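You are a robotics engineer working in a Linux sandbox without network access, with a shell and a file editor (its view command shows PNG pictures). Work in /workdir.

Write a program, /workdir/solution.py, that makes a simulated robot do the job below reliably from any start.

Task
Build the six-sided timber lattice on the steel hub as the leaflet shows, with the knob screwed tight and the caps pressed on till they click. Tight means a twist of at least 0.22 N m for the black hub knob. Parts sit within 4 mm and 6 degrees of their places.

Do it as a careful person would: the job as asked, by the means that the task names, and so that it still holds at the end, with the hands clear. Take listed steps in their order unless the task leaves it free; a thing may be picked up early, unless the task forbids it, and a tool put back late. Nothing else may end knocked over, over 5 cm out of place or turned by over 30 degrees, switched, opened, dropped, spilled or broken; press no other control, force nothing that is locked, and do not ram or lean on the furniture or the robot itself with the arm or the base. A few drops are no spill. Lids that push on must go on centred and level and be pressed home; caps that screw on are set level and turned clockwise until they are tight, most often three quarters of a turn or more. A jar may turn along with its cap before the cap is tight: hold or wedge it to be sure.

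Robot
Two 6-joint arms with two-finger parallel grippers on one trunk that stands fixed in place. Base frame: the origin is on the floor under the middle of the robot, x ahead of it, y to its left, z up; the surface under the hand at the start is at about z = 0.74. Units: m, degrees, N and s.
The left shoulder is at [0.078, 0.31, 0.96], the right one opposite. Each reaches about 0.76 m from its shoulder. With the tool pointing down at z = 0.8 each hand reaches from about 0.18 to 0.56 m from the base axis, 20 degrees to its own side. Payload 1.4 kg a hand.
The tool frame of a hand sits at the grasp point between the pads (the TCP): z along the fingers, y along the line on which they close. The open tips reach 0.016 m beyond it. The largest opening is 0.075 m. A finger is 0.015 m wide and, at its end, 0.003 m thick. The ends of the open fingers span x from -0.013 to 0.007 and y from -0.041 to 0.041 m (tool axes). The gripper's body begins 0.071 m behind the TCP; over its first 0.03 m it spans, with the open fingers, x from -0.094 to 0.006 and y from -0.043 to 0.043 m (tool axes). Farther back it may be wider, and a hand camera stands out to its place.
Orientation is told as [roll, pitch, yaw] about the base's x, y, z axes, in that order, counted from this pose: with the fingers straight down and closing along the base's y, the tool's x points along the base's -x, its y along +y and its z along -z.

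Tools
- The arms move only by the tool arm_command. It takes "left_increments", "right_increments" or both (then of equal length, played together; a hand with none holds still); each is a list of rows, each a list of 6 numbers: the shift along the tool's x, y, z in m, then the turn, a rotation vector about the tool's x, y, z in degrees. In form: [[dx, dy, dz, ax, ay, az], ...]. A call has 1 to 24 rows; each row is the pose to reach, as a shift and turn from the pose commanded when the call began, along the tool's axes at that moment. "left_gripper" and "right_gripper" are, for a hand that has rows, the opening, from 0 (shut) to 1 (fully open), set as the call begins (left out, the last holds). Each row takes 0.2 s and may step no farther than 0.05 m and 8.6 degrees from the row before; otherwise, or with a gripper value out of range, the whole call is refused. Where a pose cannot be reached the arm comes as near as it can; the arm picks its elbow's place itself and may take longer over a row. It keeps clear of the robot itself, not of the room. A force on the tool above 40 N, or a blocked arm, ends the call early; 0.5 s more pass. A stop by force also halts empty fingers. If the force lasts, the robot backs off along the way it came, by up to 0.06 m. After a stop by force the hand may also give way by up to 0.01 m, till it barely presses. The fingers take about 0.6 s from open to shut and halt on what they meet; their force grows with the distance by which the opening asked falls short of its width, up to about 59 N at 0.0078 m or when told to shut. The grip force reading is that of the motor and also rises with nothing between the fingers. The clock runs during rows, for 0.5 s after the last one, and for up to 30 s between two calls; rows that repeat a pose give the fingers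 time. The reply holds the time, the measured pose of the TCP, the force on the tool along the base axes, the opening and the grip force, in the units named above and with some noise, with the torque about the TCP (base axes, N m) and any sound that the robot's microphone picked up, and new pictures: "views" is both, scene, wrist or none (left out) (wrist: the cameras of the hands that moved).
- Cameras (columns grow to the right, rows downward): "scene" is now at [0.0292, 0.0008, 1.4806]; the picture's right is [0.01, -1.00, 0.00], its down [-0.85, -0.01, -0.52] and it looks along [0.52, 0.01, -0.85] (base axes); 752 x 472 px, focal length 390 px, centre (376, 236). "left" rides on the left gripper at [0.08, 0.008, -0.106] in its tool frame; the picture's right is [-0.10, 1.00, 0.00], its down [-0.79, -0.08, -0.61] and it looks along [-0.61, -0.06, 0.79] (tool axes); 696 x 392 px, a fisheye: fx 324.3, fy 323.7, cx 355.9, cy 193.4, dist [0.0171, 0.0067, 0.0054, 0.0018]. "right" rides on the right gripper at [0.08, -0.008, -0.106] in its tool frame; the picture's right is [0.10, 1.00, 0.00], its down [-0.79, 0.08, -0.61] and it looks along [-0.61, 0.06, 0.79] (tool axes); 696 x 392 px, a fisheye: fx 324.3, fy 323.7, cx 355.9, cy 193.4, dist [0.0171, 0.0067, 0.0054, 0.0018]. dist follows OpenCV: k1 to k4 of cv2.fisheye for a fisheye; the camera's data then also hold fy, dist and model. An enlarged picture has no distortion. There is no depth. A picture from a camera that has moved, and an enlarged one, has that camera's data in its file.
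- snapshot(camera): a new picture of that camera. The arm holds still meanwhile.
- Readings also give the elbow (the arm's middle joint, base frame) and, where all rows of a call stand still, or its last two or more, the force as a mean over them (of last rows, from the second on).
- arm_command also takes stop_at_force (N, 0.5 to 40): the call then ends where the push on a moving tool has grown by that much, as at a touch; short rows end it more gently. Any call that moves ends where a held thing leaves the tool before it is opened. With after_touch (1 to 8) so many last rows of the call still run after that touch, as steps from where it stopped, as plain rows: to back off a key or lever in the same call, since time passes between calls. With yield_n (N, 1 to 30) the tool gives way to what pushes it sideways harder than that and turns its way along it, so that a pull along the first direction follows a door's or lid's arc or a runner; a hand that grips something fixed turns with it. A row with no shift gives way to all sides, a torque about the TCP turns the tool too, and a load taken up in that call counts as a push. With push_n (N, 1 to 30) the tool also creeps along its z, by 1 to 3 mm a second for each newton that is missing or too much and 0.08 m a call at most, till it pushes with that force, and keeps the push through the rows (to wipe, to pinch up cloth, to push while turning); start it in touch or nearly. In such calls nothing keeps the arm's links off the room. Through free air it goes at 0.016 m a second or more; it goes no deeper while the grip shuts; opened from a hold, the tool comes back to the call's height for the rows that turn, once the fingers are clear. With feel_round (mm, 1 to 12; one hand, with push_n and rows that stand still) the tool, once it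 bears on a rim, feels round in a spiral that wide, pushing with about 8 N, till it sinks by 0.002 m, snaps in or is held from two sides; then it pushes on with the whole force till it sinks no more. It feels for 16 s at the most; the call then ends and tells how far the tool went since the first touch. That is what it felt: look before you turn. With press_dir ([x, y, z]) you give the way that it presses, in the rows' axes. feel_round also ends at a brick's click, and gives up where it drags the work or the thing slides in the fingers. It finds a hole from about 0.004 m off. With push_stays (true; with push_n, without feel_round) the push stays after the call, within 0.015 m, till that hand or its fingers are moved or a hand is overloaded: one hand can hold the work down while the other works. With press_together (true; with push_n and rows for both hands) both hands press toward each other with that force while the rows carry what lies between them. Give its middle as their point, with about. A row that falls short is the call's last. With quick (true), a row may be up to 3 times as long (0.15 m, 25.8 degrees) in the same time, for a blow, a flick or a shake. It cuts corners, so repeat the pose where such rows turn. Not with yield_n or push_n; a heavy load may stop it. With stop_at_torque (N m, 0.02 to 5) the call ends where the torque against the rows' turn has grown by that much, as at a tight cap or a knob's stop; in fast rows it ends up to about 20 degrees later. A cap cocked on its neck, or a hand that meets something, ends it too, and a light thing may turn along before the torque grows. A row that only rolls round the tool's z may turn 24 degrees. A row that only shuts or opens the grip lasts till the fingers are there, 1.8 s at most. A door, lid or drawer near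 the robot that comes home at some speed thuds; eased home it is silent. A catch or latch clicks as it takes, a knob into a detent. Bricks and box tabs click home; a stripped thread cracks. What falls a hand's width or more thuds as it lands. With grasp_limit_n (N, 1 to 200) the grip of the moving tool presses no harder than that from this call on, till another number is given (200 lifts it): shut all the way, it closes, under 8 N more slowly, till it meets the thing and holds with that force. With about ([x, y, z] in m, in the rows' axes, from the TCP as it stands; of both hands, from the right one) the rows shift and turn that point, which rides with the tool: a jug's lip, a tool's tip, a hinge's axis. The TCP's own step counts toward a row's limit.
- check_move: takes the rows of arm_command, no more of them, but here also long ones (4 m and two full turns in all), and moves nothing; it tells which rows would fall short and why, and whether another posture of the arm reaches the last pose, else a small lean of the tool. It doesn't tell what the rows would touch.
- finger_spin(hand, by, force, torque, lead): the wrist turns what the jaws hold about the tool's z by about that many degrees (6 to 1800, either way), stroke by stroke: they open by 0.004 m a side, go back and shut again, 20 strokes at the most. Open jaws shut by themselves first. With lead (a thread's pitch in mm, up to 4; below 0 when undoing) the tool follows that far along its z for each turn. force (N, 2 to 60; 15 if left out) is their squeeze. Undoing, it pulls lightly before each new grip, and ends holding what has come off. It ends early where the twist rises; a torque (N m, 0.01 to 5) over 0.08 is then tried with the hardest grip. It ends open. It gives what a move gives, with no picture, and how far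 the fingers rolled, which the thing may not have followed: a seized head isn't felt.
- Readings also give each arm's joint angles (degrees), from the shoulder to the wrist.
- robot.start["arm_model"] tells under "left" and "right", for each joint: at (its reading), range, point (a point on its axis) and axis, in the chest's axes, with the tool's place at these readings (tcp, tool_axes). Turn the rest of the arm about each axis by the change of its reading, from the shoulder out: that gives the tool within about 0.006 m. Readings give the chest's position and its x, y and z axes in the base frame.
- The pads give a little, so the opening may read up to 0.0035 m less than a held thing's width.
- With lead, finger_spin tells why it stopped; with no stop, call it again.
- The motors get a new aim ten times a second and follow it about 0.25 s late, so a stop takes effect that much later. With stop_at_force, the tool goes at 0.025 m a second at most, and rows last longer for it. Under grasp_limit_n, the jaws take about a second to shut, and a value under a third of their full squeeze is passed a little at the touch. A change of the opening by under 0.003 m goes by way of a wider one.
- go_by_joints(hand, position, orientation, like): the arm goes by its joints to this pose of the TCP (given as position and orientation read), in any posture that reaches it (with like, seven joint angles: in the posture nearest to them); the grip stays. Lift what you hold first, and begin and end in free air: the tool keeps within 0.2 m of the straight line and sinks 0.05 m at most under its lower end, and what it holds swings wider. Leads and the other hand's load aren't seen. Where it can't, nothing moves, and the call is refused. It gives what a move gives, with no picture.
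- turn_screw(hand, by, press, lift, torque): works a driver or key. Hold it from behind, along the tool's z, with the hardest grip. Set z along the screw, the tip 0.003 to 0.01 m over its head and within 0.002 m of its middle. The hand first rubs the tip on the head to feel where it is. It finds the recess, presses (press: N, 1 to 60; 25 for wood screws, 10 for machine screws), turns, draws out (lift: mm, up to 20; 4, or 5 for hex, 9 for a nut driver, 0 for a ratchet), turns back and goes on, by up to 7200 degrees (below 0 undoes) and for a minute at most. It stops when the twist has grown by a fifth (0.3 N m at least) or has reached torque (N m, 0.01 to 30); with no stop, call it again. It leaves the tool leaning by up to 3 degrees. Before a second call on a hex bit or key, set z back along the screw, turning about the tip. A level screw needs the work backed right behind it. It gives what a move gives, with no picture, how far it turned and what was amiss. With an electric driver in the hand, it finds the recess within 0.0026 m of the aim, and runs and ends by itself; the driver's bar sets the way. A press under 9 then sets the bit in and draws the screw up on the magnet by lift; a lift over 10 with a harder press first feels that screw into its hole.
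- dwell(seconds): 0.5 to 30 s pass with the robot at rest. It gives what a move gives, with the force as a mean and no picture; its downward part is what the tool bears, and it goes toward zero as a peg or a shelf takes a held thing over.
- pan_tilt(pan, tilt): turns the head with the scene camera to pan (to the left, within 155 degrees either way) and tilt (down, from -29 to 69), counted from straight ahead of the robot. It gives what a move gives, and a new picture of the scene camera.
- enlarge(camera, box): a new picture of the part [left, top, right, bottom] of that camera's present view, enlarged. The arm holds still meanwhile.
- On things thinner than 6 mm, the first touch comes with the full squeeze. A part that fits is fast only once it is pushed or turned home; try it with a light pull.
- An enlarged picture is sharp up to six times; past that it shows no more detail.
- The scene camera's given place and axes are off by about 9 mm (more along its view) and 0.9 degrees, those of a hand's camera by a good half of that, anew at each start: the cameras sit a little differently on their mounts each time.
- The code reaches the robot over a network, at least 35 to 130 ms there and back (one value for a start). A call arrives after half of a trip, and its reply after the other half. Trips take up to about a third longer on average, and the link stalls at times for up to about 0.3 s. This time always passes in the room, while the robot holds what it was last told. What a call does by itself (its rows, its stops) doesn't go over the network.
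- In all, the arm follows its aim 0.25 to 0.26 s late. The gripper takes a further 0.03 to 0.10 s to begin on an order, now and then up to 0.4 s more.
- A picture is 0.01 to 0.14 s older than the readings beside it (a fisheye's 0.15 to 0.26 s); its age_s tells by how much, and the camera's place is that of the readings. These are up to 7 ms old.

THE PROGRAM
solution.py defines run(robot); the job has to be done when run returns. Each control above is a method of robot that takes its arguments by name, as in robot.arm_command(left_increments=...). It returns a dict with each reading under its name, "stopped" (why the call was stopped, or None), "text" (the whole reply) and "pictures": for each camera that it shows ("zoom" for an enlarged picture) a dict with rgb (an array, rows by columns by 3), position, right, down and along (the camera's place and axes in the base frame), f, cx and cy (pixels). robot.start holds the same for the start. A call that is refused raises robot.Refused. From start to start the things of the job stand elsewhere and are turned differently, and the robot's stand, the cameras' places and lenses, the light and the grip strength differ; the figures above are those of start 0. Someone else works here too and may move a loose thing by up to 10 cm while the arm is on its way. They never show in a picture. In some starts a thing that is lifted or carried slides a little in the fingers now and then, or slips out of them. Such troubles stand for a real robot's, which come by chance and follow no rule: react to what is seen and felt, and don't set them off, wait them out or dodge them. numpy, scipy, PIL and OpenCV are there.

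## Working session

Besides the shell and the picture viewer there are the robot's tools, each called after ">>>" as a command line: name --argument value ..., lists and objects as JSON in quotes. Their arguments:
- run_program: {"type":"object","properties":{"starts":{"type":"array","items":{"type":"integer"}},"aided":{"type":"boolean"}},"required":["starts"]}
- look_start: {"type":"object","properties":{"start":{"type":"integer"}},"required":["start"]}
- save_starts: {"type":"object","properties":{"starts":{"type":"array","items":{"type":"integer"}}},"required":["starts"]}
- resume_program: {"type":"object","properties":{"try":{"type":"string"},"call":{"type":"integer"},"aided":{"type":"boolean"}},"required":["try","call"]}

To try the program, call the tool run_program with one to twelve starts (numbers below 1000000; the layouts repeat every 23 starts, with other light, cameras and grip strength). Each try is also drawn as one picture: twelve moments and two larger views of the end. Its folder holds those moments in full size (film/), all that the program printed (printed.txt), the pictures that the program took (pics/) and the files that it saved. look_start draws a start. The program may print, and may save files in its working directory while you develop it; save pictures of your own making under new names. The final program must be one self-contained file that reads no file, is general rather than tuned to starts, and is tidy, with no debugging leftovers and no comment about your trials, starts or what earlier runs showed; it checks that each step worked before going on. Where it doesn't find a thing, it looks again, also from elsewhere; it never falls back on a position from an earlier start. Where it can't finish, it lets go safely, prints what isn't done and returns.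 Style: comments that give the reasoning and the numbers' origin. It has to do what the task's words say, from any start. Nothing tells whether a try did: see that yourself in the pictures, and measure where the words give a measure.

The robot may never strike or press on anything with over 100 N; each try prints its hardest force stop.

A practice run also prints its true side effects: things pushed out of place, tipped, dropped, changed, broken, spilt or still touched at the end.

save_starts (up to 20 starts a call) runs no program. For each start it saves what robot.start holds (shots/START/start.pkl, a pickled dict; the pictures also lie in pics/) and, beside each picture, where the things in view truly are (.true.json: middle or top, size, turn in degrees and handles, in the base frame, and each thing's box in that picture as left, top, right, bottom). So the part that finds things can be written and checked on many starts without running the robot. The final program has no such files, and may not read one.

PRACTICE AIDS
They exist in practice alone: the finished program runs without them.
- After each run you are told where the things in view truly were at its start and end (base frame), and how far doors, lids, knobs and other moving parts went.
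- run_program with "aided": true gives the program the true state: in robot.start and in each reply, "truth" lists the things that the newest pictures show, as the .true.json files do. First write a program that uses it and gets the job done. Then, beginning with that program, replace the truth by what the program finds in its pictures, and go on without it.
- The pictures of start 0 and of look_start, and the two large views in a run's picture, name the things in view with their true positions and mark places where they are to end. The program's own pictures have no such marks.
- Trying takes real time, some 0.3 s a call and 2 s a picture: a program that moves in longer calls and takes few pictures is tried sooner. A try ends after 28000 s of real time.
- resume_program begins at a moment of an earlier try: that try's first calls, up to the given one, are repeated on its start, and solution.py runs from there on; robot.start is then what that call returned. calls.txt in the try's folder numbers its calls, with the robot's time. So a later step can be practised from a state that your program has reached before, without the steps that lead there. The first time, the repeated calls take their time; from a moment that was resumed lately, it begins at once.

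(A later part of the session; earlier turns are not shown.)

```bash
cd /workdir; wc -l src/*.py; cat src/a70_room.py src/a80_grasps.py
```

```text
    21 src/a00_head.py
   112 src/a10_poses.py
   283 src/a20_shapes.py
    50 src/a25_hand.py
   195 src/a30_pictures.py
   390 src/a40_belief.py
   156 src/a50_kinematics.py
    76 src/a60_bench.py
    65 src/a70_room.py
   545 src/a80_grasps.py
   157 src/a90_arm.py
   231 src/b10_eyes.py
   332 src/b20_job.py
   140 src/b30_job.py
  2753 total

PLATE = block_shape(-0.2, 0.165, 0.44, 0.6, 0.87)   # on which the arms stand, as check_move shows it


class Room:
    """What a hand can bump into."""

    FAR = 30 * MM   # larger gaps aren't told apart

    def __init__(self, bench, arms, things):
        self.bench, self.feet = bench, [arm.linkage.base[:2] for arm in arms]
        self.things = {thing: (thing.kind.shape, thing.pose) for thing in things}

    def furniture_gaps(self, points):
        x, y, z = points.T
        depth, between_ends = self.bench.behind_leaflet(points[:, :2])
        # The leaflet is 0.27 m high and leans back by 30 degrees or more; 8 mm are for its fit.
        leaflet = np.max([-between_ends, (z - TABLE) * np.sin(28 * DEG) - depth * np.cos(28 * DEG), z - TABLE - 0.27], 0)
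        # The robot keeps off its own plate by its readings, up to 15 mm from the truth, so that gap counts a third.
        plate = PLATE.gap(points) / 3
        # The arms' feet, and whatever stands beside the bench.
        feet = [np.maximum(norm(points[:, :2] - foot) - 0.06, z - 1.04) for foot in self.feet]
        sides = self.bench.corners()[:, 1]
        beside = np.maximum(np.minimum(y - sides.min(), sides.max() - y) + 0.1, z - 0.92)
        return np.min([leaflet - 8 * MM, plate, beside, *feet], 0)

    def part_gaps(self, points, ignore=()):
        gaps = np.full(len(points), self.FAR)
        low = np.flatnonzero(points[:, 2] < TABLE + 0.11)
        for thing, (shape, place) in self.things.items():
            if thing not in ignore:
                near = low[norm(points[low] - apply(place, shape.middle)) < shape.radius + self.FAR]
                gaps[near] = np.minimum(gaps[near], shape.gap(apply(inverse(place), points[near])))
        return gaps

    def hand_gaps(self, arm, tools, openings, ignore=()):
        """The least gap round the hand, for each of these poses."""
        points = apply(tools, HAND_POINTS[:, :3])
        points += (np.asarray(openings).reshape(-1, 1) * HAND_POINTS[:, 3])[..., None] * tools[:, None, :3, 1]
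        listed = points.reshape(-1, 3)
        gaps = np.minimum(self.furniture_gaps(listed), self.part_gaps(listed, ignore)).reshape(len(tools), -1)
        # The fingertips are meant to come near the bench.
        heights = points[..., 2] - TABLE
        gaps = np.minimum(gaps, heights + 10 * MM * ((HAND_POINTS[:, 2] > -5 * MM) & (heights > 0)))
        # A degree of error in the hand's turn shows more, the farther back a point lies.
        gaps -= 0.02 * norm(HAND_POINTS[:, :3] - FINGER_TIP * UP)
        # The forearm, 0.1 m thick, runs from the wrist toward the shoulder.
        wrist = apply(tools, [arm.linkage.wrist])
        forearm = wrist + np.array([0, 0.08, 0.16, 0.24])[:, None] * unit(arm.linkage.base - wrist) * (1, 1, 0)
        depth, between_ends = self.bench.behind_leaflet(forearm[..., :2])
        leaflet = np.maximum(-between_ends, (forearm[..., 2] - TABLE) / 2 - depth * np.cos(30 * DEG))
        return np.minimum(gaps.min(1), leaflet.min(1) - 0.05)

    def load_gaps(self, kind, places, ignore=()):
        """The least gap round a part, apart from the bench under it, for each of these poses."""
        points = apply(places, kind.shape.points).reshape(-1, 3)
        return np.minimum(self.furniture_gaps(points), self.part_gaps(points, ignore)).reshape(len(places), -1).min(1)

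    def gaps(self, arm, tools, opening):
        """The least gap round the hand and what it holds, for each of these poses."""
        gaps = self.hand_gaps(arm, tools, opening, [arm.held])
        if not arm.held:
            return gaps
        places, kind = tools @ arm.held.local, arm.held.kind
        return np.min([gaps, self.load_gaps(kind, places, [arm.held]), apply(places, kind.shape.points)[..., 2].min(1) - TABLE], 0)

# ----------------------------------------------------------------------------
# Grasps, seats, and the choice of the next move
# ----------------------------------------------------------------------------

PLAY = 6 * MM   # between each open finger and the part


def grasp_pose(x, y, yaw, tilt, floor):
    """The tool's pose on a part: closing level, its fingers leaning forward (away from the
    camera) by tilt, the pads' ends at x, y and their lowest corner at the height floor."""
    rotation = spin(yaw)[:3, :3] @ turn(-tilt * Y) @ FINGERS_DOWN
    height = floor + FINGER_TIP * np.cos(tilt) + 6.5 * MM * abs(np.sin(tilt))
    return pose(rotation, np.r_[(x, y) - 11 * MM * rotation[:2, 2], height])


class Grasps:
    """The ways to hold one kind, apart from those that only differ by one of its turns.
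    Costs are counted so that 1 is a little worse and 6 as bad as one more move."""

    TILTS = np.array([0, 12, -12, 24, -22, -30, 36, 46, 54, 60, 66]) * DEG

    def __init__(self, kind, grips):
        """A grip is x, y, yaw, floor, width, cost, and the most tilt at which it can seat the part."""
        self.kind, rows = kind, []
        for (x, y, yaw, floor, width, cost, steepest), tilt in itertools.product(grips, self.TILTS):
            tool = grasp_pose(x, y, yaw, tilt, floor)
            if kind.shape.gap(self.hand(tool, width)).min() > 0.5 * MM and self.clears_bench(tool, width):
                rows.append((tool, width, cost + (tilt / (30 * DEG)) ** 2, abs(tilt) <= steepest))
        self.tools, self.widths, self.costs, self.seating = map(np.array, zip(*rows))

    @staticmethod
    def hand(tool, width):
        return apply(tool, HAND_POINTS[:, :3] + np.outer(HAND_POINTS[:, 3] * (width + PLAY), Y))

    def clears_bench(self, tool, width):
        return (self.hand(tool, width)[:, 2] > np.where(HAND_POINTS[:, 2] < -20 * MM, 8 * MM, 0.5 * MM)).all()

    def rolled(self, least):
        """The same grasps of a tipped part after a roll about the closing line, by at least so many
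        degrees toward upright: set down like that, it falls onto its next side. Costs are extra."""
        table, kind = copy.copy(self), self.kind
        table.tools, table.costs = self.tools.copy(), np.full(len(self.tools), np.inf)
        for (k, tool), roll, way in itertools.product(enumerate(self.tools), (58, 66, 76, 82, 90), (-1, 1)):
            landing = kind.resting(turn(way * roll * DEG * tool[:3, 1]))
            gain = (lean_of(kind.tipping) - lean_of(landing @ kind.tipping)) / DEG
            if gain > max(roll, least) - 1 and self.clears_bench(landing @ tool, self.widths[k]):
                table.tools[k], table.costs[k] = landing @ tool, (90 - roll) / 5
        return table


def make_grasps():
    # Bars are best held in the middle, where a push on a peg can't swivel them between the pads.
    spoke = [(x * MM, 0, yaw, 8 * MM, 22 * MM, ((x + 15) / 35) ** 2, 40 * DEG if -32 < x < 32 else -1)
             for x in (-62, -45, -30, -15, 0, 15, 30, 62) for yaw in (0, np.pi)]
    # By its pin a spoke can be taken from any side, and with the arm stretched out nearly level.
    spoke += [(SPOKE_PIN, 0, yaw * DEG, floor * MM, 2 * PIN_RADIUS, cost, -1)
              for yaw in range(0, 360, 20) for floor, cost in ((32, 4), (44, 6))]
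    lath = [(x * MM, 0, 0, 1.5 * MM, 24 * MM, (x / 35) ** 2, 40 * DEG if abs(x) < 50 else -1) for x in range(-75, 76, 15)]
    hub = [(0, 0, yaw * DEG, floor + 2 * MM, 2 * PIN_RADIUS, cost, -1)
           for yaw in (0, 15, 30, 45) for floor, cost in ((PEG_TOP, 0), (SPOKE_HEIGHT, 3))]
    grips = {HUB: hub, SPOKE: spoke, LATH: lath, KNOB: [(-3 * MM, 0, 0, 8 * MM, 41 * MM, 0, 0)],
             CAP: [(0, 0, 0, 2.5 * MM, 19 * MM, 0, 40 * DEG)], CAP_ON_TOP: [(0, 0, 0, 3 * MM, 19 * MM, 0, -1)],
             CAP_ON_SIDE: [(2 * MM, 0, yaw * DEG, 3 * MM, 19 * MM, 0, -1) for yaw in (0, 180)]
             + [(0, 0, yaw * DEG, 4 * MM, CAP_HEIGHT, 1, -1) for yaw in (90, 270)]}
    for kind in SPOKES_ON_SIDE:
        pin, body = apply(kind.tipping, [(SPOKE_PIN, 0, 48 * MM), (0, 0, SPOKE_HEIGHT / 2)])[:, :2]
        grips[kind] = ([(*pin, yaw * DEG, 4 * MM, 2 * PIN_RADIUS, 0, -1) for yaw in (90, 270)]
                       + [(x * MM, body[1], yaw, 6 * MM, SPOKE_HEIGHT, 0, -1) for x in (-25, 0, 25) for yaw in (0, np.pi)])
    return {kind: Grasps(kind, listed) for kind, listed in grips.items()}


def make_rakes():
    """Where shut fingers can reach over a bar that lies across their way, and pull it nearer."""
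    def behind(sides, floor):
        return [(x * MM, side * y * MM, side * yaw * DEG, floor, 0, (y - 20) / 4 + ((yaw - 90) / 40) ** 2, -1)
                for side in sides for x in (-60, -30, 0, 30, 60) for y in (20, 26, 32) for yaw in range(30, 151, 20)]

    return {LATH: Grasps(LATH, behind([1], 2 * MM)), SPOKE: Grasps(SPOKE, behind([1, -1], 15 * MM))}


GRASPS, RAKES = make_grasps(), make_rakes()
# A cap falls back upright from a lean of 50 degrees and a spoke from 35; a cap has a chamfer on
# which it may stay at 66 degrees from upside down.
ROLLED = {kind: GRASPS[kind].rolled(least)
          for kind, least in ((CAP_ON_SIDE, 58), (CAP_ON_TOP, 76), *((kind, 76) for kind in SPOKES_ON_SIDE))}


def shoved(part, starts, ways):
    """Where a part slides to when a lath's end, facing along the y of these places, is drawn along
    these ways. Pushed off its middle, a thing turns as if its friction lay at its mean radius."""
    shape, places = part.kind.shape, np.linalg.inv(starts) @ part.pose
    radius, rows = norm(shape.points[:, :2]).mean(), np.arange(len(starts))
    face = box_points(np.linspace(-LATH_SIDE, LATH_SIDE, 5), [0], (4 * MM, 12 * MM))
    for share in np.linspace(0, 1, 70):
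        points = (face + share * ways[:, None] @ starts[:, :3, :3] - places[:, None, :3, 3]) @ places[:, :3, :3]
        deepest = points[rows, shape.gap(points.reshape(-1, 3)).reshape(len(rows), -1).argmin(1)]
        gaps = shape.gap(deepest)
        x, y = unit(np.transpose([gaps - shape.gap(deepest + 0.1 * MM * axis) for axis in (X, Y)])).T
        lever = (deepest[:, 0] * y - deepest[:, 1] * x) / radius
        ahead = np.maximum(-gaps, 0) / (1 + lever ** 2)
        places = places @ flat(ahead * x, ahead * y, ahead * lever / radius)
    return starts @ places


class Seat:
    """A part's place on the hub, and the leaflet's step that fills it."""

    def __init__(self, step, kind, number, local, travel):
        self.step, self.kind, self.number, self.local = step, kind, number, local
        self.travel = travel   # how far the part slides down its pins
        # One that misses them stays up by that much, and pictures tell heights to some 2 mm.
        self.tolerance = np.clip(travel / 4, 2.5 * MM, 5 * MM)
        self.part = None


def make_seats():
    seats = [Seat(3, KNOB, 0, shift(z=SPOKE_HEIGHT), STUD_TOP - SPOKE_HEIGHT)]
    for number in range(6):
        ray, layer = spin(number * 60 * DEG), number % 2
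        height = SPOKE_HEIGHT + layer * LATH_HEIGHT
        chord = ray @ spin(30 * DEG) @ flat(PIN_CIRCLE * np.cos(30 * DEG), 0, 90 * DEG, height)
        seats += [Seat(2, SPOKE, number, ray @ shift(SPOKE_CIRCLE), PEG_TOP - 8.1 * MM),
                  Seat(4 + layer, LATH, number, chord, PIN_TOP - height),
                  Seat(6, CAP, number, ray @ shift(PIN_CIRCLE, 0, CAP_SEAT), PIN_TOP - CAP_SEAT)]
    return sorted(seats, key=lambda seat: seat.step)


class Move:
    """One thing done with one part: the action is the name of the Fitter's method for it."""

    def __init__(self, action, cost, arm, part, table, grasp, taken, put=None, seat=None, place=None):
        self.action, self.cost, self.arm, self.part = action, cost, arm, part
        self.seat, self.place = seat, place
        self.push = None   # of a sweep: the part to push, the lath's first place, its shift, the outcome
        self.setbacks = 0
        self.clicks = np.inf   # of a mount: how many had been heard when the part was in the hand
        self.choice, self.width = (grasp, taken), table.widths[grasp]
        self.grasp = part.kind.turns[taken] @ table.tools[grasp]               # the tool's pose on the part
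        self.turn = np.eye(4) if put is None else put @ inverse(self.grasp)    # the part's pose on its seat or place


def cheapest(moves):
    return min(filter(None, moves), key=lambda move: move.cost, default=None)


class Planner:
    """Chooses the next move from what is known now."""

    EXTRA_MOVE = 6
    CLEARING = LATTICE_RADIUS + 30 * MM   # the lattice, and room for a finger beside it

    def __init__(self, arms, bench, parts, seats, site=None):
        self.arms, self.bench, self.seats, self.site = arms, bench, seats, site
        self.hub, self.bare = parts[0], not any(seat.part for seat in seats)
        self.loose = [part for part in parts[1:] if part.known and part.seat is None]
        self.room = Room(bench, arms, [part for part in parts if part.known])
        self.takes = {}

    @staticmethod
    def postures(arm, tools):
        """The cost of the arm's posture; it must also be able to lift the tool by 3 cm."""
        shape, tools = tools.shape[:-2], tools.reshape(-1, 4, 4)
        joints, room = arm.reach(tools)
        fit = np.flatnonzero(room > 2 * DEG)
        costs = np.full(len(tools), np.inf)
        least = np.minimum(room[fit], arm.reach(shift(z=0.03) @ tools[fit])[1])
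        costs[fit] = (3 * ramp(room[fit], 35 * DEG, 0) ** 2 + (joints[fit, 5] / (2 * np.pi / 3)) ** 2
                      + np.where(least < 0, np.inf, 6 * ramp(least, 10 * DEG, 0)))
        return costs.reshape(shape)

    def rate(self, arm, table, places, grasps, ignore=None):
        """For each place and grasp the least cost, and the turn of the part that has it. With
        ignore left out, only the arm's reach counts, not what is in the hand's way."""
        tools = places[:, None, None] @ table.kind.turns @ table.tools[grasps, None]
        costs = self.postures(arm, tools)
        fit = np.nonzero(np.isfinite(costs))
        if ignore is not None and len(fit[0]):
            widths = table.widths[grasps][fit[1]]
            gaps = np.min([self.room.hand_gaps(arm, shift(z=lift) @ tools[fit], widths + play, ignore)
                           for play, lift in ((0, 0), (2 * PLAY, 0), (2 * PLAY, 0.02))], 0)
            costs[fit] += np.where(gaps > 0, 4 * ramp(gaps, 10 * MM, 0) ** 2, np.inf)
        return costs.min(2), costs.argmin(2)

    def caught(self, part, places):
        """Whether something over these places would keep the part from being lifted."""
        gaps = np.array([self.room.load_gaps(part.kind, shift(z=z) @ places, [part]) for z in np.arange(6) * 8 * MM])
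        return gaps.min(0) < np.minimum(gaps[0], 0) - 2 * MM

    def taking(self, arm, part):
        """The grasps with which this arm can take the part where it lies: indices, costs, turns."""
< truncated lines 273-405 >
...None)))[:400]
        places, gaps, inside = places[free], gaps[free], inside[free]
        seats = [seat for seat in self.seats if seat.kind is kind.upright and seat.part is None]
        costs = self.prospects(kind.upright, places, self.seating(seats)[0] + GRASPS[kind.upright].costs).mean(1)
        costs += 4 * ramp(gaps, Room.FAR, 12 * MM) + 3 * norm(places[:, :2, 3] - part.pose[:2, 3]) + self.EXTRA_MOVE * inside
        if shun is not None:
            costs += 20 * ramp(norm(places[:, :2, 3] - shun[:2, 3]), 0.3, 0.2)
        if kind in ROLLED:
            move = self.to_place(part, places, costs, ROLLED[kind])
            if move:
                return move
            must = np.tile(ROLLED[kind].costs, (2, 1))
        if must is not None and np.isfinite(must.min()):
            # What is in the hand's way takes long to work out, so that is done for the likeliest places only.
            wish = must[:, None] - must.min()
            prospects = self.prospects(kind, places, wish)[:, 0] + 2
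            likely = np.argsort(costs + 3 * prospects)[:40]
            prospects[likely] = self.prospects(kind, places[likely], wish, [part])[:, 0]
            costs += 3 * prospects
            # If one move doesn't bring it to a place that will do, it must bring it 5 cm nearer to one.
            hopeless = prospects >= 3 * self.EXTRA_MOVE
            if hopeless.all():
                return None
            goal = places[~hopeless][costs[~hopeless].argmin(), :2, 3]
            ways = norm(places[:, :2, 3] - goal)
            costs += 30 * hopeless * ways
            costs[hopeless & (ways > norm(part.pose[:2, 3] - goal) - 0.05)] = np.inf
        for _ in range(4):
            move = self.to_place(part, places, costs)
            if not move or not self.shut_off(kind, move.place):
                break
            costs += 2 * self.EXTRA_MOVE * (norm(places[:, :2, 3] - move.place[:2, 3]) < 0.03)
        return move

    def put_away(self, move):
        """A move to the bench for the part that is in the hand for that move."""
        for arm in self.arms:
            grasps, turns = np.array([move.choice] * (arm is move.arm), int).reshape(-1, 2).T
            self.takes[arm, move.part] = grasps, np.zeros(len(grasps)), turns
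        return self.aside(move.part)

    def make_way(self, part):
        """A move of what keeps the hand from taking or raking this part."""
        tables = [tables[part.kind] for tables in (GRASPS, RAKES) if part.kind in tables]
        for table, arm in itertools.product(tables, self.arms):
            costs, turns = self.rate(arm, table, part.pose[None], np.arange(len(table.tools)), self.loose)
            best = np.argmin(costs[0] + table.costs)
            tool = part.pose @ part.kind.turns[turns[0, best]] @ table.tools[best]
            for other in self.loose if np.isfinite(costs[0, best]) else ():
                gap = Room(self.bench, self.arms, [other]).hand_gaps(arm, tool[None], table.widths[best] + 2 * PLAY)[0]
                move = other is not part and gap < 3 * MM and self.aside(other, shun=tool)
                if move:
                    return move
        return None

    def rake(self, part):
        """A pull that brings a bar nearer; the move's place is where the bar should come to."""
        moves = []
        for arm in self.arms if part.kind in RAKES else ():
            table = RAKES[part.kind]
            grasps = np.arange(len(table.tools))
            costs, turns = self.rate(arm, table, part.pose[None], grasps, [])
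            for way, length in itertools.product((0, 0.5, -0.5), (0.07, 0.04)):
                place = shift(*apply(spin(way), length * unit((arm.linkage.base - part.pose[:3, 3]) * (1, 1, 0)))) @ part.pose
                total = costs[0] + table.costs + abs(way) - 50 * length
                total += 8 * ramp(self.room.load_gaps(part.kind, place[None], [part])[0], 10 * MM, -5 * MM)
                # The fingers must be behind the bar, as seen along the pull.
                sides = (part.kind.turns[turns[0]] @ table.tools)[:, 1, 3] * (inverse(part.pose) @ place)[1, 3]
                total[sides >= 0] = np.inf
                if np.isfinite(total.min()):
                    best = total.argmin()
                    moves.append(Move("rake", total[best], arm, part, table, best, turns[0, best], place=place))
        return cheapest(moves)

    def beyond(self, kind, place):
        """Whether no hand could take a part there but at full stretch, even with the other loose ones gone."""
        table = GRASPS[kind]
        return all(norm(place[:2, 3] - arm.linkage.base[:2]) > 0.5 for arm in self.arms) and all(
            self.rate(arm, table, place[None], np.arange(len(table.tools)), self.loose)[0].min() > 7 for arm in self.arms)

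    def shut_off(self, kind, place):
        """Whether that will be so once the whole lattice stands in front of it: to reach far, a hand has to lie low."""
        later = copy.copy(self)
        later.room = Room(self.bench, self.arms, [])
        later.room.things = {seat: (seat.kind.shape, self.site @ seat.local) for seat in self.seats}
        return self.off_site(kind, place) > self.CLEARING and later.beyond(kind, place)

    def nearness(self, kind, places):
        """How near a part in these places is to being taken: the most room, in degrees, that an arm's joints have
        at any grasp. Its far end counts against that, the more so past 0.72 m, where a lath hardly gets behind it."""
        tools = (places[:, None, None] @ kind.turns[:, None] @ GRASPS[kind].tools).reshape(-1, 4, 4)
        points, merits = apply(places, kind.shape.points)[..., :2], []
        for arm in self.arms:
            room, far = arm.reach(tools)[1].reshape(len(places), -1).max(1), norm(points - arm.linkage.base[:2]).max(1)
            merits.append(np.clip(room / DEG, 0, 40) - np.interp(far, (0.5, 0.72, 0.92), (0, 10, 60)))
        return np.max(merits, 0)

    def shoves(self, part):
        """Ways to draw a part nearer with a hanging lath: its first places, its shifts, the outcomes and their costs.
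        The lath pulls with its face, or goes sideways with its edge to turn a bar that points away."""
        points, rows = apply(part.pose, part.kind.shape.points), []
        courses = np.radians([(angle, 0) for angle in range(-45, 46, 15)] + [(angle, -angle) for angle in (-80, -55, 55, 80)])
        for arm, (angle, skew), lean in itertools.product(self.arms, courses, np.arange(10, 41, 10) * DEG):
            dx, dy = arm.linkage.base[:2] - part.pose[:2, 3]
            frame = flat(0, 0, np.arctan2(dy, dx) + angle - 90 * DEG, TABLE)   # its y is the way of the pull
            x, y, z = apply(inverse(frame), points).T
            # The lath's end stands on the bench, and its top leans toward the arm, over the part.
            hanging = pose(turn(-lean * X) @ np.c_[UP, X, Y]) @ shift(LATH_END, 0, -LATH_HEIGHT)
            behind = y - z * np.tan(lean) * np.cos(skew) - LATH_SIDE * abs(np.sin(skew)) - 0.015
            for offset in np.unique(np.linspace(0.5, -0.5, 7) * max(np.ptp(x) - 0.04, 0)) + (x.min() + x.max()) / 2:
                start = frame @ flat(offset, behind[abs(x - offset) < LATH_SIDE + 0.01].min(), skew)
                rows.append((start, start @ hanging, frame[:3, 1], 3.0 * (skew != 0)))
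        starts, blades, pulls, costs = map(np.array, zip(*rows))
        # With the lath, no hand reaches farther than 0.87 m from the arm's foot.
        near = np.min([norm(starts[:, :2, 3] - arm.linkage.base[:2]) for arm in self.arms], 0) < 0.87
        free = np.repeat(np.flatnonzero(near & (self.room.load_gaps(LATH, blades) > 5 * MM)), 3)
        if not len(free):
            return [[]] * 4
        blades, lengths = blades[free], np.resize((0.08, 0.13, 0.18), len(free))
        ways = lengths[:, None] * pulls[free]
        ends = shoved(part, starts[free], ways)
        gains = self.nearness(part.kind, ends) - self.nearness(part.kind, part.pose[None])
        # Other loose parts may be pushed along, but not the laths, one of which goes back to its place.
        soft = [other for other in self.loose if other.kind is not LATH] + [part]
        hard, easy = (np.min([self.room.load_gaps(part.kind, shift(*(-back * ways.T)) @ ends, ignore) for back in (0, 0.25)], 0)
                      for ignore in (soft, [part]))
        good = (gains > 4) & (hard > 15 * MM) & self.on_bench(part.kind, ends)
        return blades[good], ways[good], ends[good], (costs[free] + 4 * ramp(easy, 0.02, 0) - gains / 4 + 10 * lengths)[good]

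    def sweep(self, part):
        """A pull with a lath, held by its end, for a part that is out of reach; or a move of a lath to where it can be taken so."""
        helpers, table = [other for other in self.loose if other.kind is LATH and other is not part], GRASPS[LATH]
        blades, ways, ends, costs = self.shoves(part)
        must, pushes = np.full((2, len(table.tools)), np.inf), {}
        for (k, arm), grasp in itertools.product(enumerate(self.arms), np.flatnonzero(table.tools[:, 0, 3] > 0.055)):
            if len(blades):
                rated, turns = self.rate(arm, table, blades, [grasp], [])
                totals = costs + rated[:, 0]
                for row in np.argsort(totals)[:min(12, np.isfinite(totals).sum())]:
                    blade = blades[row] @ LATH.turns[turns[row, 0]]
                    tools = shift(*np.outer(ways[row], np.linspace(0, 1, 9))) @ blade @ table.tools[grasp]
                    reached = arm.reach(tools)[1].min() > 2 * DEG
                    if reached and self.room.hand_gaps(arm, tools, table.widths[grasp], [part]).min() > 3 * MM:
                        must[k, grasp], pushes[arm, grasp] = totals[row], (blade, ways[row], ends[row])
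                        break
        moves = []
        for (k, arm), helper in itertools.product(enumerate(self.arms), helpers if pushes else ()):
            for grasp, cost, taken in zip(*self.taking(arm, helper)):
                if cost - table.costs[grasp] + must[k, grasp] < must.min() + 2 * self.EXTRA_MOVE:
                    moves.append(Move("sweep", cost + must[k, grasp], arm, helper, table, grasp, taken, place=helper.pose))
                    blade, way, end = pushes[arm, grasp]
                    moves[-1].push = part, blade @ inverse(LATH.turns[taken]), way, end
        return cheapest(moves) or cheapest(self.aside(helper, must) for helper in (helpers if pushes else ()))

    def drag(self, way):
        """A slide of the whole lattice along the bench, by its knob or else by the stud."""
        handle = next(seat.part for seat in self.seats if seat.kind is KNOB) or self.hub
        table, place, moves = GRASPS[handle.kind], shift(*way) @ handle.pose, []
        for arm, taken in itertools.product(self.arms, range(len(handle.kind.turns))):
            tools = np.array([handle.pose, place])[:, None] @ handle.kind.turns[taken] @ table.tools
            costs = self.postures(arm, tools).sum(0) + table.costs
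            costs[self.room.hand_gaps(arm, tools[0], table.widths + 2 * PLAY, [handle]) < 0] = np.inf
            if np.isfinite(costs.min()):
                moves.append(Move("drag", costs.min(), arm, handle, table, costs.argmin(), taken, place=place))
        return cheapest(moves)

    def uncover(self, part):
        """A drag of the lattice off a part that has come to lie under it or close behind it."""
        if self.bare or not (self.in_the_way(part) or self.beyond(part.kind, part.pose)):
            return None
        angles, lengths = grid(np.arange(24) * 15 * DEG, (0.02, 0.035, 0.05, 0.07))
        ways, table = np.c_[np.cos(angles), np.sin(angles), 0 * angles] * lengths[:, None], GRASPS[part.kind]
        # Against the lattice, it is as if the part went the other way.
        stages = [shift(*(-share * ways.T)) @ part.pose for share in np.linspace(0, 1, 6)]
        gaps = np.array([self.room.load_gaps(part.kind, places, self.loose) for places in stages])
        costs = np.min([self.rate(arm, table, stages[-1], np.arange(len(table.tools)), self.loose)[0] + table.costs
                        for arm in self.arms], 0).min(1)
        if np.isinf(costs.min()) and not self.in_the_way(part):
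            return None
        costs = costs.clip(0, 50) + 50 * self.caught(part, stages[-1]) + 10 * (gaps.min(0) < np.minimum(gaps[0], 0) - MM)
        return self.drag(ways[np.argmin(costs + 40 * lengths + self.cramped(shift(*ways.T) @ self.site) / 5)])

    def tidy(self, part):
        """A move toward getting this part to a proper place on the bench."""
        return self.aside(part) or self.rake(part) or self.make_way(part) or self.uncover(part)

    def fetch(self, part):
        """A move for this part if it is out of reach, or is going to be."""
        if self.beyond(part.kind, part.pose):
            return self.rake(part) or self.sweep(part)
        return self.aside(part) if self.shut_off(part.kind, part.pose) else None

    def next_move(self, fetch=True):
        """The move that is due, or None if the hand can't take any of the parts that are."""
        seats = [seat for seat in self.seats if seat.part is None]
        seats = [seat for seat in seats if seat.kind is seats[0].kind]
        fallen = sorted((part for part in self.loose if part.perched or part.kind in ROLLED), key=lambda part: -part.pose[2, 3])
        blocking = [part for part in self.loose if self.in_the_way(part)]
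        # Parts that are due can go straight to their seats, if only the hub gets to its place.
        if self.hub_in_place():
            blocking = [part for part in blocking if part.kind is not seats[0].kind]
        elif self.bare:
            blocking = [part for part in blocking if part.kind is not SPOKE or self.in_the_way(part, HUB_RADIUS + 15 * MM)]
        # What is out of reach is fetched early, while there are laths to do it with and room to pass one over.
        for remedy, parts in ((self.tidy, fallen), (self.fetch, self.loose if fetch else []), (self.tidy, blocking)):
            move = next(filter(None, map(remedy, parts)), None)
            if move:
                return move
        if not self.hub_in_place():
            move = self.to_place(self.hub, self.site[None]) if self.bare else self.drag((self.site - self.hub.pose)[:2, 3])
            return move or self.make_way(self.hub)
        move = self.to_seat(seats)
        if move:
            return move
        parts = [part for part in self.loose if part.kind is seats[0].kind]
        parts = [part for part in parts if self.in_the_way(part)] or parts
        must = self.seating([seat for seat in seats if seat.step == seats[0].step])[0].min(1) + GRASPS[seats[0].kind].costs
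        for way_out in (lambda part: self.aside(part, must), self.rake, self.make_way, self.uncover, self.sweep):
            move = cheapest(map(way_out, parts))
            if move:
                return move
        return None
```

```bash
cd /workdir; cat src/b20_job.py
```

```text
# ----------------------------------------------------------------------------
# Handling a part
# ----------------------------------------------------------------------------

# How far above its place a part comes to rest by itself.
PROUD = {SPOKE: 0.0, LATH: 0.0, KNOB: 7.5 * MM, CAP: 2 * MM}
PITCH = 1.25 * MM   # of the stud, an M8
HOLD_DOWN = 30      # N; under it the hub takes about 0.5 N m before it slips on the bench
TIGHT = 0.45        # N m: the task's 0.22, and as much again for the friction that leaning on the knob adds
IDLE_TWIST = 0.05   # N m that the wrist reads while it turns freely


class Fitter(Workshop):
    """Takes parts, sets them down, and mounts them."""

    def other(self, arm):
        return self.arms[1 - self.arms.index(arm)]

    def approach(self, move):
        """Look at the part from above, once more from just over its grasp, and go down round it."""
        arm, part = move.arm, move.part
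        self.park(self.other(arm))
        opening = move.width + 2 * PLAY if move.width else 0
        view = self.viewpoint(arm, part.pose @ move.grasp, 0.07, [part])
        for first in (True, False):
            good = self.see(arm, arm.travel(view, self.room(), opening, wait=3, views="wrist"))
            # From so near, a fit may fail on a part that is in its place; then its colour has to fill that place.
            if part not in good and (first or self.sight.lacks(part, 0.8)):
                if part is not self.hub and not (part.seat and self.tight):
                    self.lose(part)
                    self.pick_out(self.sight)
                raise Setback(f"a {part.kind.name} isn't where it was")
            view = shift(z=0.03) @ part.pose @ move.grasp
        tool = part.pose @ move.grasp
        if not self.possible(arm, tool, opening, [part]):
            raise Setback(f"there is no room beside a {part.kind.name}")
        arm.go(view, tool)
        if arm.settle(tool, 1.5 * MM, 2) > 4 * MM:
            raise Setback(f"the fingers don't get down beside a {part.kind.name}")

    def possible(self, arm, tool, opening, ignore):
        """Whether the arm reaches this pose, and the hand has room there to within what the pictures tell."""
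        return arm.reach(tool[None])[1][0] > -2 * DEG and self.room().hand_gaps(arm, tool[None], opening, ignore)[0] > -2 * MM

    def clasp(self, move):
        """Shut the fingers on the part."""
        arm, part = move.arm, move.part
        arm.grip(0)
        if not -6 * MM < arm.opening - move.width < 4 * MM:
            if part not in self.lattice():
                self.lose(part)
            raise Setback(f"the fingers have missed a {part.kind.name}")
        part.hand_over(arm)
        arm.held = part

    def take(self, move):
        arm, part = move.arm, move.part
        self.approach(move)
        # From the lattice, a part has to come clear of the pins.
        lift = 0.03 + 0.012 * (part.pose[2, 3] > TABLE + 0.02)
        self.clasp(move)
        # The pads centre the part and square it; along them, it stays where it was.
        local = inverse(move.grasp)
        axes = np.kron(np.eye(2), abs(local[:3, :3].T))
        part.loosen(axes @ spread(np.array([0.5, 2, 0.5]), np.array([2, 1, 2])))
        part.assume(local, axes @ spread(np.array([5, 0.5, 5]), np.array([1, 5, 2])))
        arm.load = part.kind.mass
        arm.go(shift(z=lift) @ arm.pose, wait=0)

    def tool_for(self, arm, place):
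        return place @ inverse(arm.held.local)

    def let_go(self, arm, parent):
        arm.load = 0.0
        arm.relax()
        part, arm.held = arm.held, None
        part.hand_over(parent)
        arm.grip(arm.opening + 2 * PLAY + 2 * MM)
        return part

    def put(self, move):
        """Set the held part down on the bench."""
        arm, part, place = move.arm, move.part, move.place @ move.turn
        self.see(arm, arm.travel(arm.raised(place @ move.grasp, 0.04), self.room(), wait=3, views="wrist"))
        # If it has swung in the fingers, it lands as nearly level as the hand can bring it.
        for share in np.linspace(0, 1, 5):
            tool = between(self.tool_for(arm, place), place @ move.grasp, share)
            tool = shift(z=TABLE - apply(tool @ part.local, np.vstack(part.kind.shape.corners))[:, 2].min()) @ tool
            if self.possible(arm, tool, arm.opening + 2 * PLAY, [part]):
                break
        arm.go(shift(z=0.015) @ tool, shift(z=-1.5 * MM) @ tool, step=8 * MM, free=False)
        self.let_go(arm, None)
        part.lay_flat(sliding(3, 3))
        arm.go(shift(z=0.03) @ arm.pose, wait=0)
        if part.kind in ROLLED:   # only a look tells which way it has fallen
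            self.lose(part)

    def carry(self, move):
        self.take(move)
        self.put(move)

    def push(self, arm, way):
        """Push along the bench, and come clear of what was pushed."""
        arm.go(shift(*way) @ arm.pose, step=8 * MM, free=False)
        back = shift(*(-0.01 * unit(way))) @ arm.pose
        arm.go(back, arm.raised(back, 0.04), wait=0)

    def rake(self, move):
        way = (move.place[:3, 3] - move.part.pose[:3, 3]) * (1, 1, 0)
        self.approach(move)
        self.lose(move.part)
        self.push(move.arm, way)

    def sweep(self, move):
        """Take a lath by one end, draw a far part nearer with the other, and put the lath back."""
        arm, (part, blade, way, outcome) = move.arm, move.push
        before = part.pose[:2, 3]
        self.take(move)
        self.see(arm, arm.travel(arm.raised(blade @ move.grasp, 0.06), self.room(), wait=3, views="wrist"))
        tool = self.tool_for(arm, shift(*(part.pose[:2, 3] - before)) @ blade)
        if not self.possible(arm, tool, arm.opening, [move.part]):
            raise Setback(f"the lath doesn't get behind the {part.kind.name}")
        arm.travel(arm.raised(tool, 0.03), self.room(), wait=0)
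        # The stretched arm is soft enough to be sent a little into the bench, so the end is surely down.
        arm.go(shift(z=-3 * MM) @ tool, step=6 * MM, free=False)
        part.put(outcome, None, sliding(10, 10))
        self.push(arm, way)
        self.put(move)
        self.lose(part)

    def drag(self, move):
        """Slide the whole lattice along the bench, with no turn that could loosen the knob."""
        arm, way = move.arm, (move.place[:3, 3] - move.part.pose[:3, 3]) * (1, 1, 0)
        self.approach(move)
        arm.grip(0)
        before = arm.pose
        arm.go(shift(*way) @ before, step=5 * MM, free=False)
        arm.relax()
        self.hub.put(shift(*(arm.pose - before)[:2, 3]) @ self.hub.pose, None, sliding(3, 4))
        arm.grip(move.width + 2 * PLAY)
        self.see(arm, arm.go(arm.raised(arm.pose, 0.07), wait=3, views="wrist"))

    def bearers(self, seat):
        """The parts whose pins a seat is on."""
        if seat.kind in (SPOKE, KNOB):
            return [self.hub]
        spokes = [other.part for other in self.seats if other.kind is SPOKE]
        return [spokes[(seat.number + k) % 6] for k in range(1 + (seat.kind is LATH))]

    def seat_pose(self, move):
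        """Where the part has to go. Laths and caps follow the pins as these truly stand."""
        seat = move.seat
        place = self.hub.pose @ seat.local
        if seat.kind in (LATH, CAP):
            pins = np.array([apply(spoke.pose, (SPOKE_PIN, 0, PIN_TOP)) for spoke in self.bearers(seat)])
            x, y, _ = pins[-1] - pins[0]
            place = flat(*pins.mean(0)[:2], np.arctan2(y, x) if seat.kind is LATH else heading(place), place[2, 3])
        if seat.kind is SPOKE:   # as the knob comes tight, its flange swings the spokes by 1 to 2 degrees
            place = place @ shift(SPOKE_HOLE) @ spin(-0.9 * DEG) @ shift(-SPOKE_HOLE)
        return place @ move.turn

    def holes(self, move):
        """Where the part's holes are, counted from where they belong."""
        holes = HOLES[move.part.kind]
        return apply(inverse(self.seat_pose(move)) @ move.part.pose, holes) - holes

    def sits(self, move, slack=0.0):
        """Whether the part is on its pins, as far down as it goes by itself."""
        off = self.holes(move)
        return norm(off[:, :2]).max() < 3.5 * MM and off[:, 2].max() < PROUD[move.part.kind] + move.seat.tolerance + slack

    def line_up(self, move):
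        """Bring the held part to 3 mm above where it starts onto its pins; tell the tool's pose on the seat."""
        arm, part, seat = move.arm, move.part, move.seat
        above = shift(z=seat.travel + 3 * MM)
        view = self.viewpoint(arm, self.tool_for(arm, self.seat_pose(move)), 0.07, self.bearers(seat))
        good = self.see(arm, arm.travel(view, self.room(), wait=3, views="wrist"))
        if part not in good:
            raise Setback(f"the {part.kind.name} isn't seen in the fingers")
        if not any(other in good for other in self.lattice()):
            raise Setback("the lattice isn't where it was")
        tool = self.tool_for(arm, self.seat_pose(move))
        if not self.possible(arm, tool, arm.opening, [part]):
            raise Setback(f"the {part.kind.name} can't be mounted as it lies in the fingers")
        arm.travel(shift(z=0.015) @ above @ tool, self.room(), wait=0)
        self.see(arm, arm.go(above @ tool, wait=3, views="wrist"))
        tool = self.tool_for(arm, self.seat_pose(move))
        arm.settle(above @ tool, 0.8 * MM, 3)
        arm.settle(above @ tool, 1.8 * MM, 4)
        if norm(self.holes(move)[:, :2]).max() > 2.5 * MM:
            raise Setback(f"the {part.kind.name} can't be brought over its place")
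        return tool

    def clicked(self, move):
        return move.part.kind is CAP and self.clicks > move.clicks

    def slide_on(self, move):
        """Lower the held part down its pins as far as it goes, and press a cap on till it clicks."""
        arm, kind, rest = move.arm, move.part.kind, PROUD[move.part.kind]
        for again in (False, True, True):
            tool = shift(z=rest) @ self.line_up(move)
            arm.go(tool, step=4 * MM, wait=0, free=False)
            for force, stir in ((4, 0), (5, 6 * MM), (10, 6 * MM))[again:]:
                arm.press(tool, force, stir)
                if self.holes(move)[:, 2].max() < rest + 2 * MM:
                    break
            # The part may have given way in the fingers instead; only a picture tells.
            self.see(arm, arm.relax(views="wrist"))
            down = self.sits(move)
            # A cap takes 4 to 10 N; from 25 N it slides in the fingers.
            for force in (7, 11, 15, 19) if down and kind is CAP else ():
                if not self.clicked(move):
                    arm.press(self.tool_for(arm, self.seat_pose(move)), force)
            arm.relax()   # a cap may pop off again as the arm eases
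            if self.clicked(move) or down and kind is not CAP:
                return
            arm.go(shift(z=move.seat.travel + 0.01) @ tool, wait=0)
        raise Setback(f"a {kind.name} doesn't go onto its pin")

    def release(self, move):
        """Let the part go on its seat, and look whether it sits there."""
        arm, seat, tool = move.arm, move.seat, move.arm.pose
        part = self.let_go(arm, self.hub)
        self.hub.loosen(sliding(1, 1), level=True)
        for spoke in self.lattice() if seat.kind is not SPOKE else ():
            if spoke.kind is SPOKE:
                spoke.loosen(sliding(0, 0.5), about=SPOKE_HOLE * X)
        place = inverse(self.hub.pose) @ self.seat_pose(move)
        if seat.kind is KNOB:
            place = flat(0, 0, heading(part.local), part.local[2, 3])
        part.put(place, self.hub, spread(np.array([1.5, 1.5, 4]), 2))
        seat.part, part.seat = part, seat
        arm.go(shift(z=0.03) @ arm.pose, wait=0)
        for height in (0.07, 0.11):
            good = self.see(arm, arm.travel(self.viewpoint(arm, tool, height, [part]), self.room(), wait=3, views="wrist"))
            # A cap that has clicked is home, whatever the picture makes of its height.
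            if part in good and (self.clicked(move) or seat.kind is not CAP and self.sits(move, 1 * MM)):
                if seat.kind is not KNOB:
                    part.assume(place, spread(np.array([10, 10, 0.3]), np.array([0.3, 0.3, 10])))
                return
        popped = seat.kind is CAP and not self.clicked(move)
        if part in good or seat.kind is KNOB or popped or self.sight.lacks(part):
            self.lose(part)
            part.known = part in good
            raise Setback(f"a {part.kind.name} doesn't sit on its pin")

    def mount(self, move):
        self.take(move)
        move.clicks = self.clicks
        self.slide_on(move)
        if move.part.kind is KNOB:   # a first stroke makes the thread take
            move.part.seat = move.seat
            self.turn_knob(move)
        self.release(move)

    def stroke(self, move, yaw, height):
        """How far the hand can turn the knob clockwise from that place on the stud."""
        angles = np.arange(41) * 5 * DEG
        tools = self.hub.pose @ flat(0, 0, yaw - angles, height) @ move.grasp
        free = (move.arm.reach(tools)[1] > 8 * DEG) & (self.room().hand_gaps(move.arm, tools, 60 * MM, [move.part]) > 0)
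        return angles[max(np.argmin(np.r_[free, False]) - 1, 0)]

    def turn_knob(self, move):
        """One stroke, leaning on the knob so that the hub can't turn along; tell whether it is tight."""
        arm, place = move.arm, inverse(self.hub.pose) @ move.part.pose
        yaw, height = heading(place), place[2, 3]
        stroke = self.stroke(move, yaw, height)

        def tool(angle):
            return self.hub.pose @ flat(0, 0, yaw - angle, height) @ move.grasp

        def turn_through(angles, push):
            arm.play(arm.leading([arm.reading_for(tool(angle)) for angle in angles], push))

        # Pictures tell the height to 1 mm; well above the spokes, the knob spins freely.
        if height - PITCH * stroke / (2 * np.pi) > SPOKE_HEIGHT + 1.3 * MM:
            arm.press(tool(0), HOLD_DOWN / 3)
            turn_through(np.linspace(0, stroke, 2 + int(stroke / (7 * DEG)))[1:], HOLD_DOWN / 3)
            return False
        arm.press(tool(0), HOLD_DOWN)
        angle, twists = 0.0, np.zeros(1)
        while angle < stroke:
            step = (2 if twists[-2:].max() > 0.1 or len(twists) < 3 else 8) * DEG
            turn_through([angle + step / 2, angle + step], HOLD_DOWN)
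            angle += step
            twists = np.append(twists, arm.torque[2] - IDLE_TWIST)
            # A reading is off by 0.04 N m, so one alone needs a wider margin than two. A twist that
            # stays high for 18 degrees without getting there is all that the hub's hold allows.
            if twists[-1] > TIGHT + 0.08 or twists[-2:].mean() > TIGHT or np.sum(twists > 0.3) > 8:
                return True
            if np.sum(twists > 0.15) > 20:
                raise Setback("the hub turns along before the knob is tight")
        return False

    def regrip_knob(self, move):
        """Let the knob go, turn back, and take it where the longest stroke begins."""
        arm = move.arm
        knob = self.let_go(arm, self.hub)
        height = knob.local[2, 3]
        yaw = max(heading(knob.local) + np.arange(6) * 60 * DEG, key=lambda yaw: self.stroke(move, yaw, height))
        start = self.hub.pose @ flat(0, 0, yaw, height)
        # Of the two ways round, only the one that the wrist's joint goes is open.
        about = -arm.linkage.signs[5] * (arm.reach((start @ move.grasp)[None])[0][0, 5] - arm.joints[5])
        back = about + wrap(yaw - heading(knob.local) - about)
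        angles = np.linspace(back, 0, 2 + int(abs(back) / (7.5 * DEG)))
        knob.put(flat(0, 0, yaw, height), self.hub, spread(np.array([0.3, 0.3, 1.5]), np.array([1, 1, 3])))
        self.hub.loosen(sliding(0.5, 1), level=True)
        self.see(arm, arm.follow([arm.reading_for(start @ spin(-angle) @ move.grasp) for angle in angles], wait=3, views="wrist"))
        arm.settle(self.hub.pose @ flat(0, 0, heading(knob.local), knob.local[2, 3]) @ move.grasp, 1.5 * MM, 2)
        self.clasp(move)

    def knob_move(self, knob):
        """The hand and the grasp that give the longest strokes."""
        moves = [Move("screw", 0, arm, knob, GRASPS[KNOB], 0, turned, seat=knob.seat) for arm in self.arms for turned in range(6)]
        return max(moves, key=lambda move: self.stroke(move, heading(knob.local), knob.local[2, 3]))

    def screw(self, move):
        """Turn the knob till it is tight. The thread is six turns long, and a stroke up to half a turn."""
        self.approach(move)
        self.clasp(move)
        for _ in range(40):
            if self.turn_knob(move):
                self.tight = True
                self.let_go(move.arm, self.hub).loosen(sliding(0, 4))
                self.hub.loosen(sliding(1, 4), level=True)
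                for part in self.lattice()[1:-1]:
                    part.loosen(sliding(0, 1), about=SPOKE_HOLE * X)
                self.see(move.arm, move.arm.go(move.arm.raised(move.arm.pose, 0.07), wait=3, views="wrist"))
                return
            self.regrip_knob(move)
        raise Setback("the knob doesn't get tight")
```

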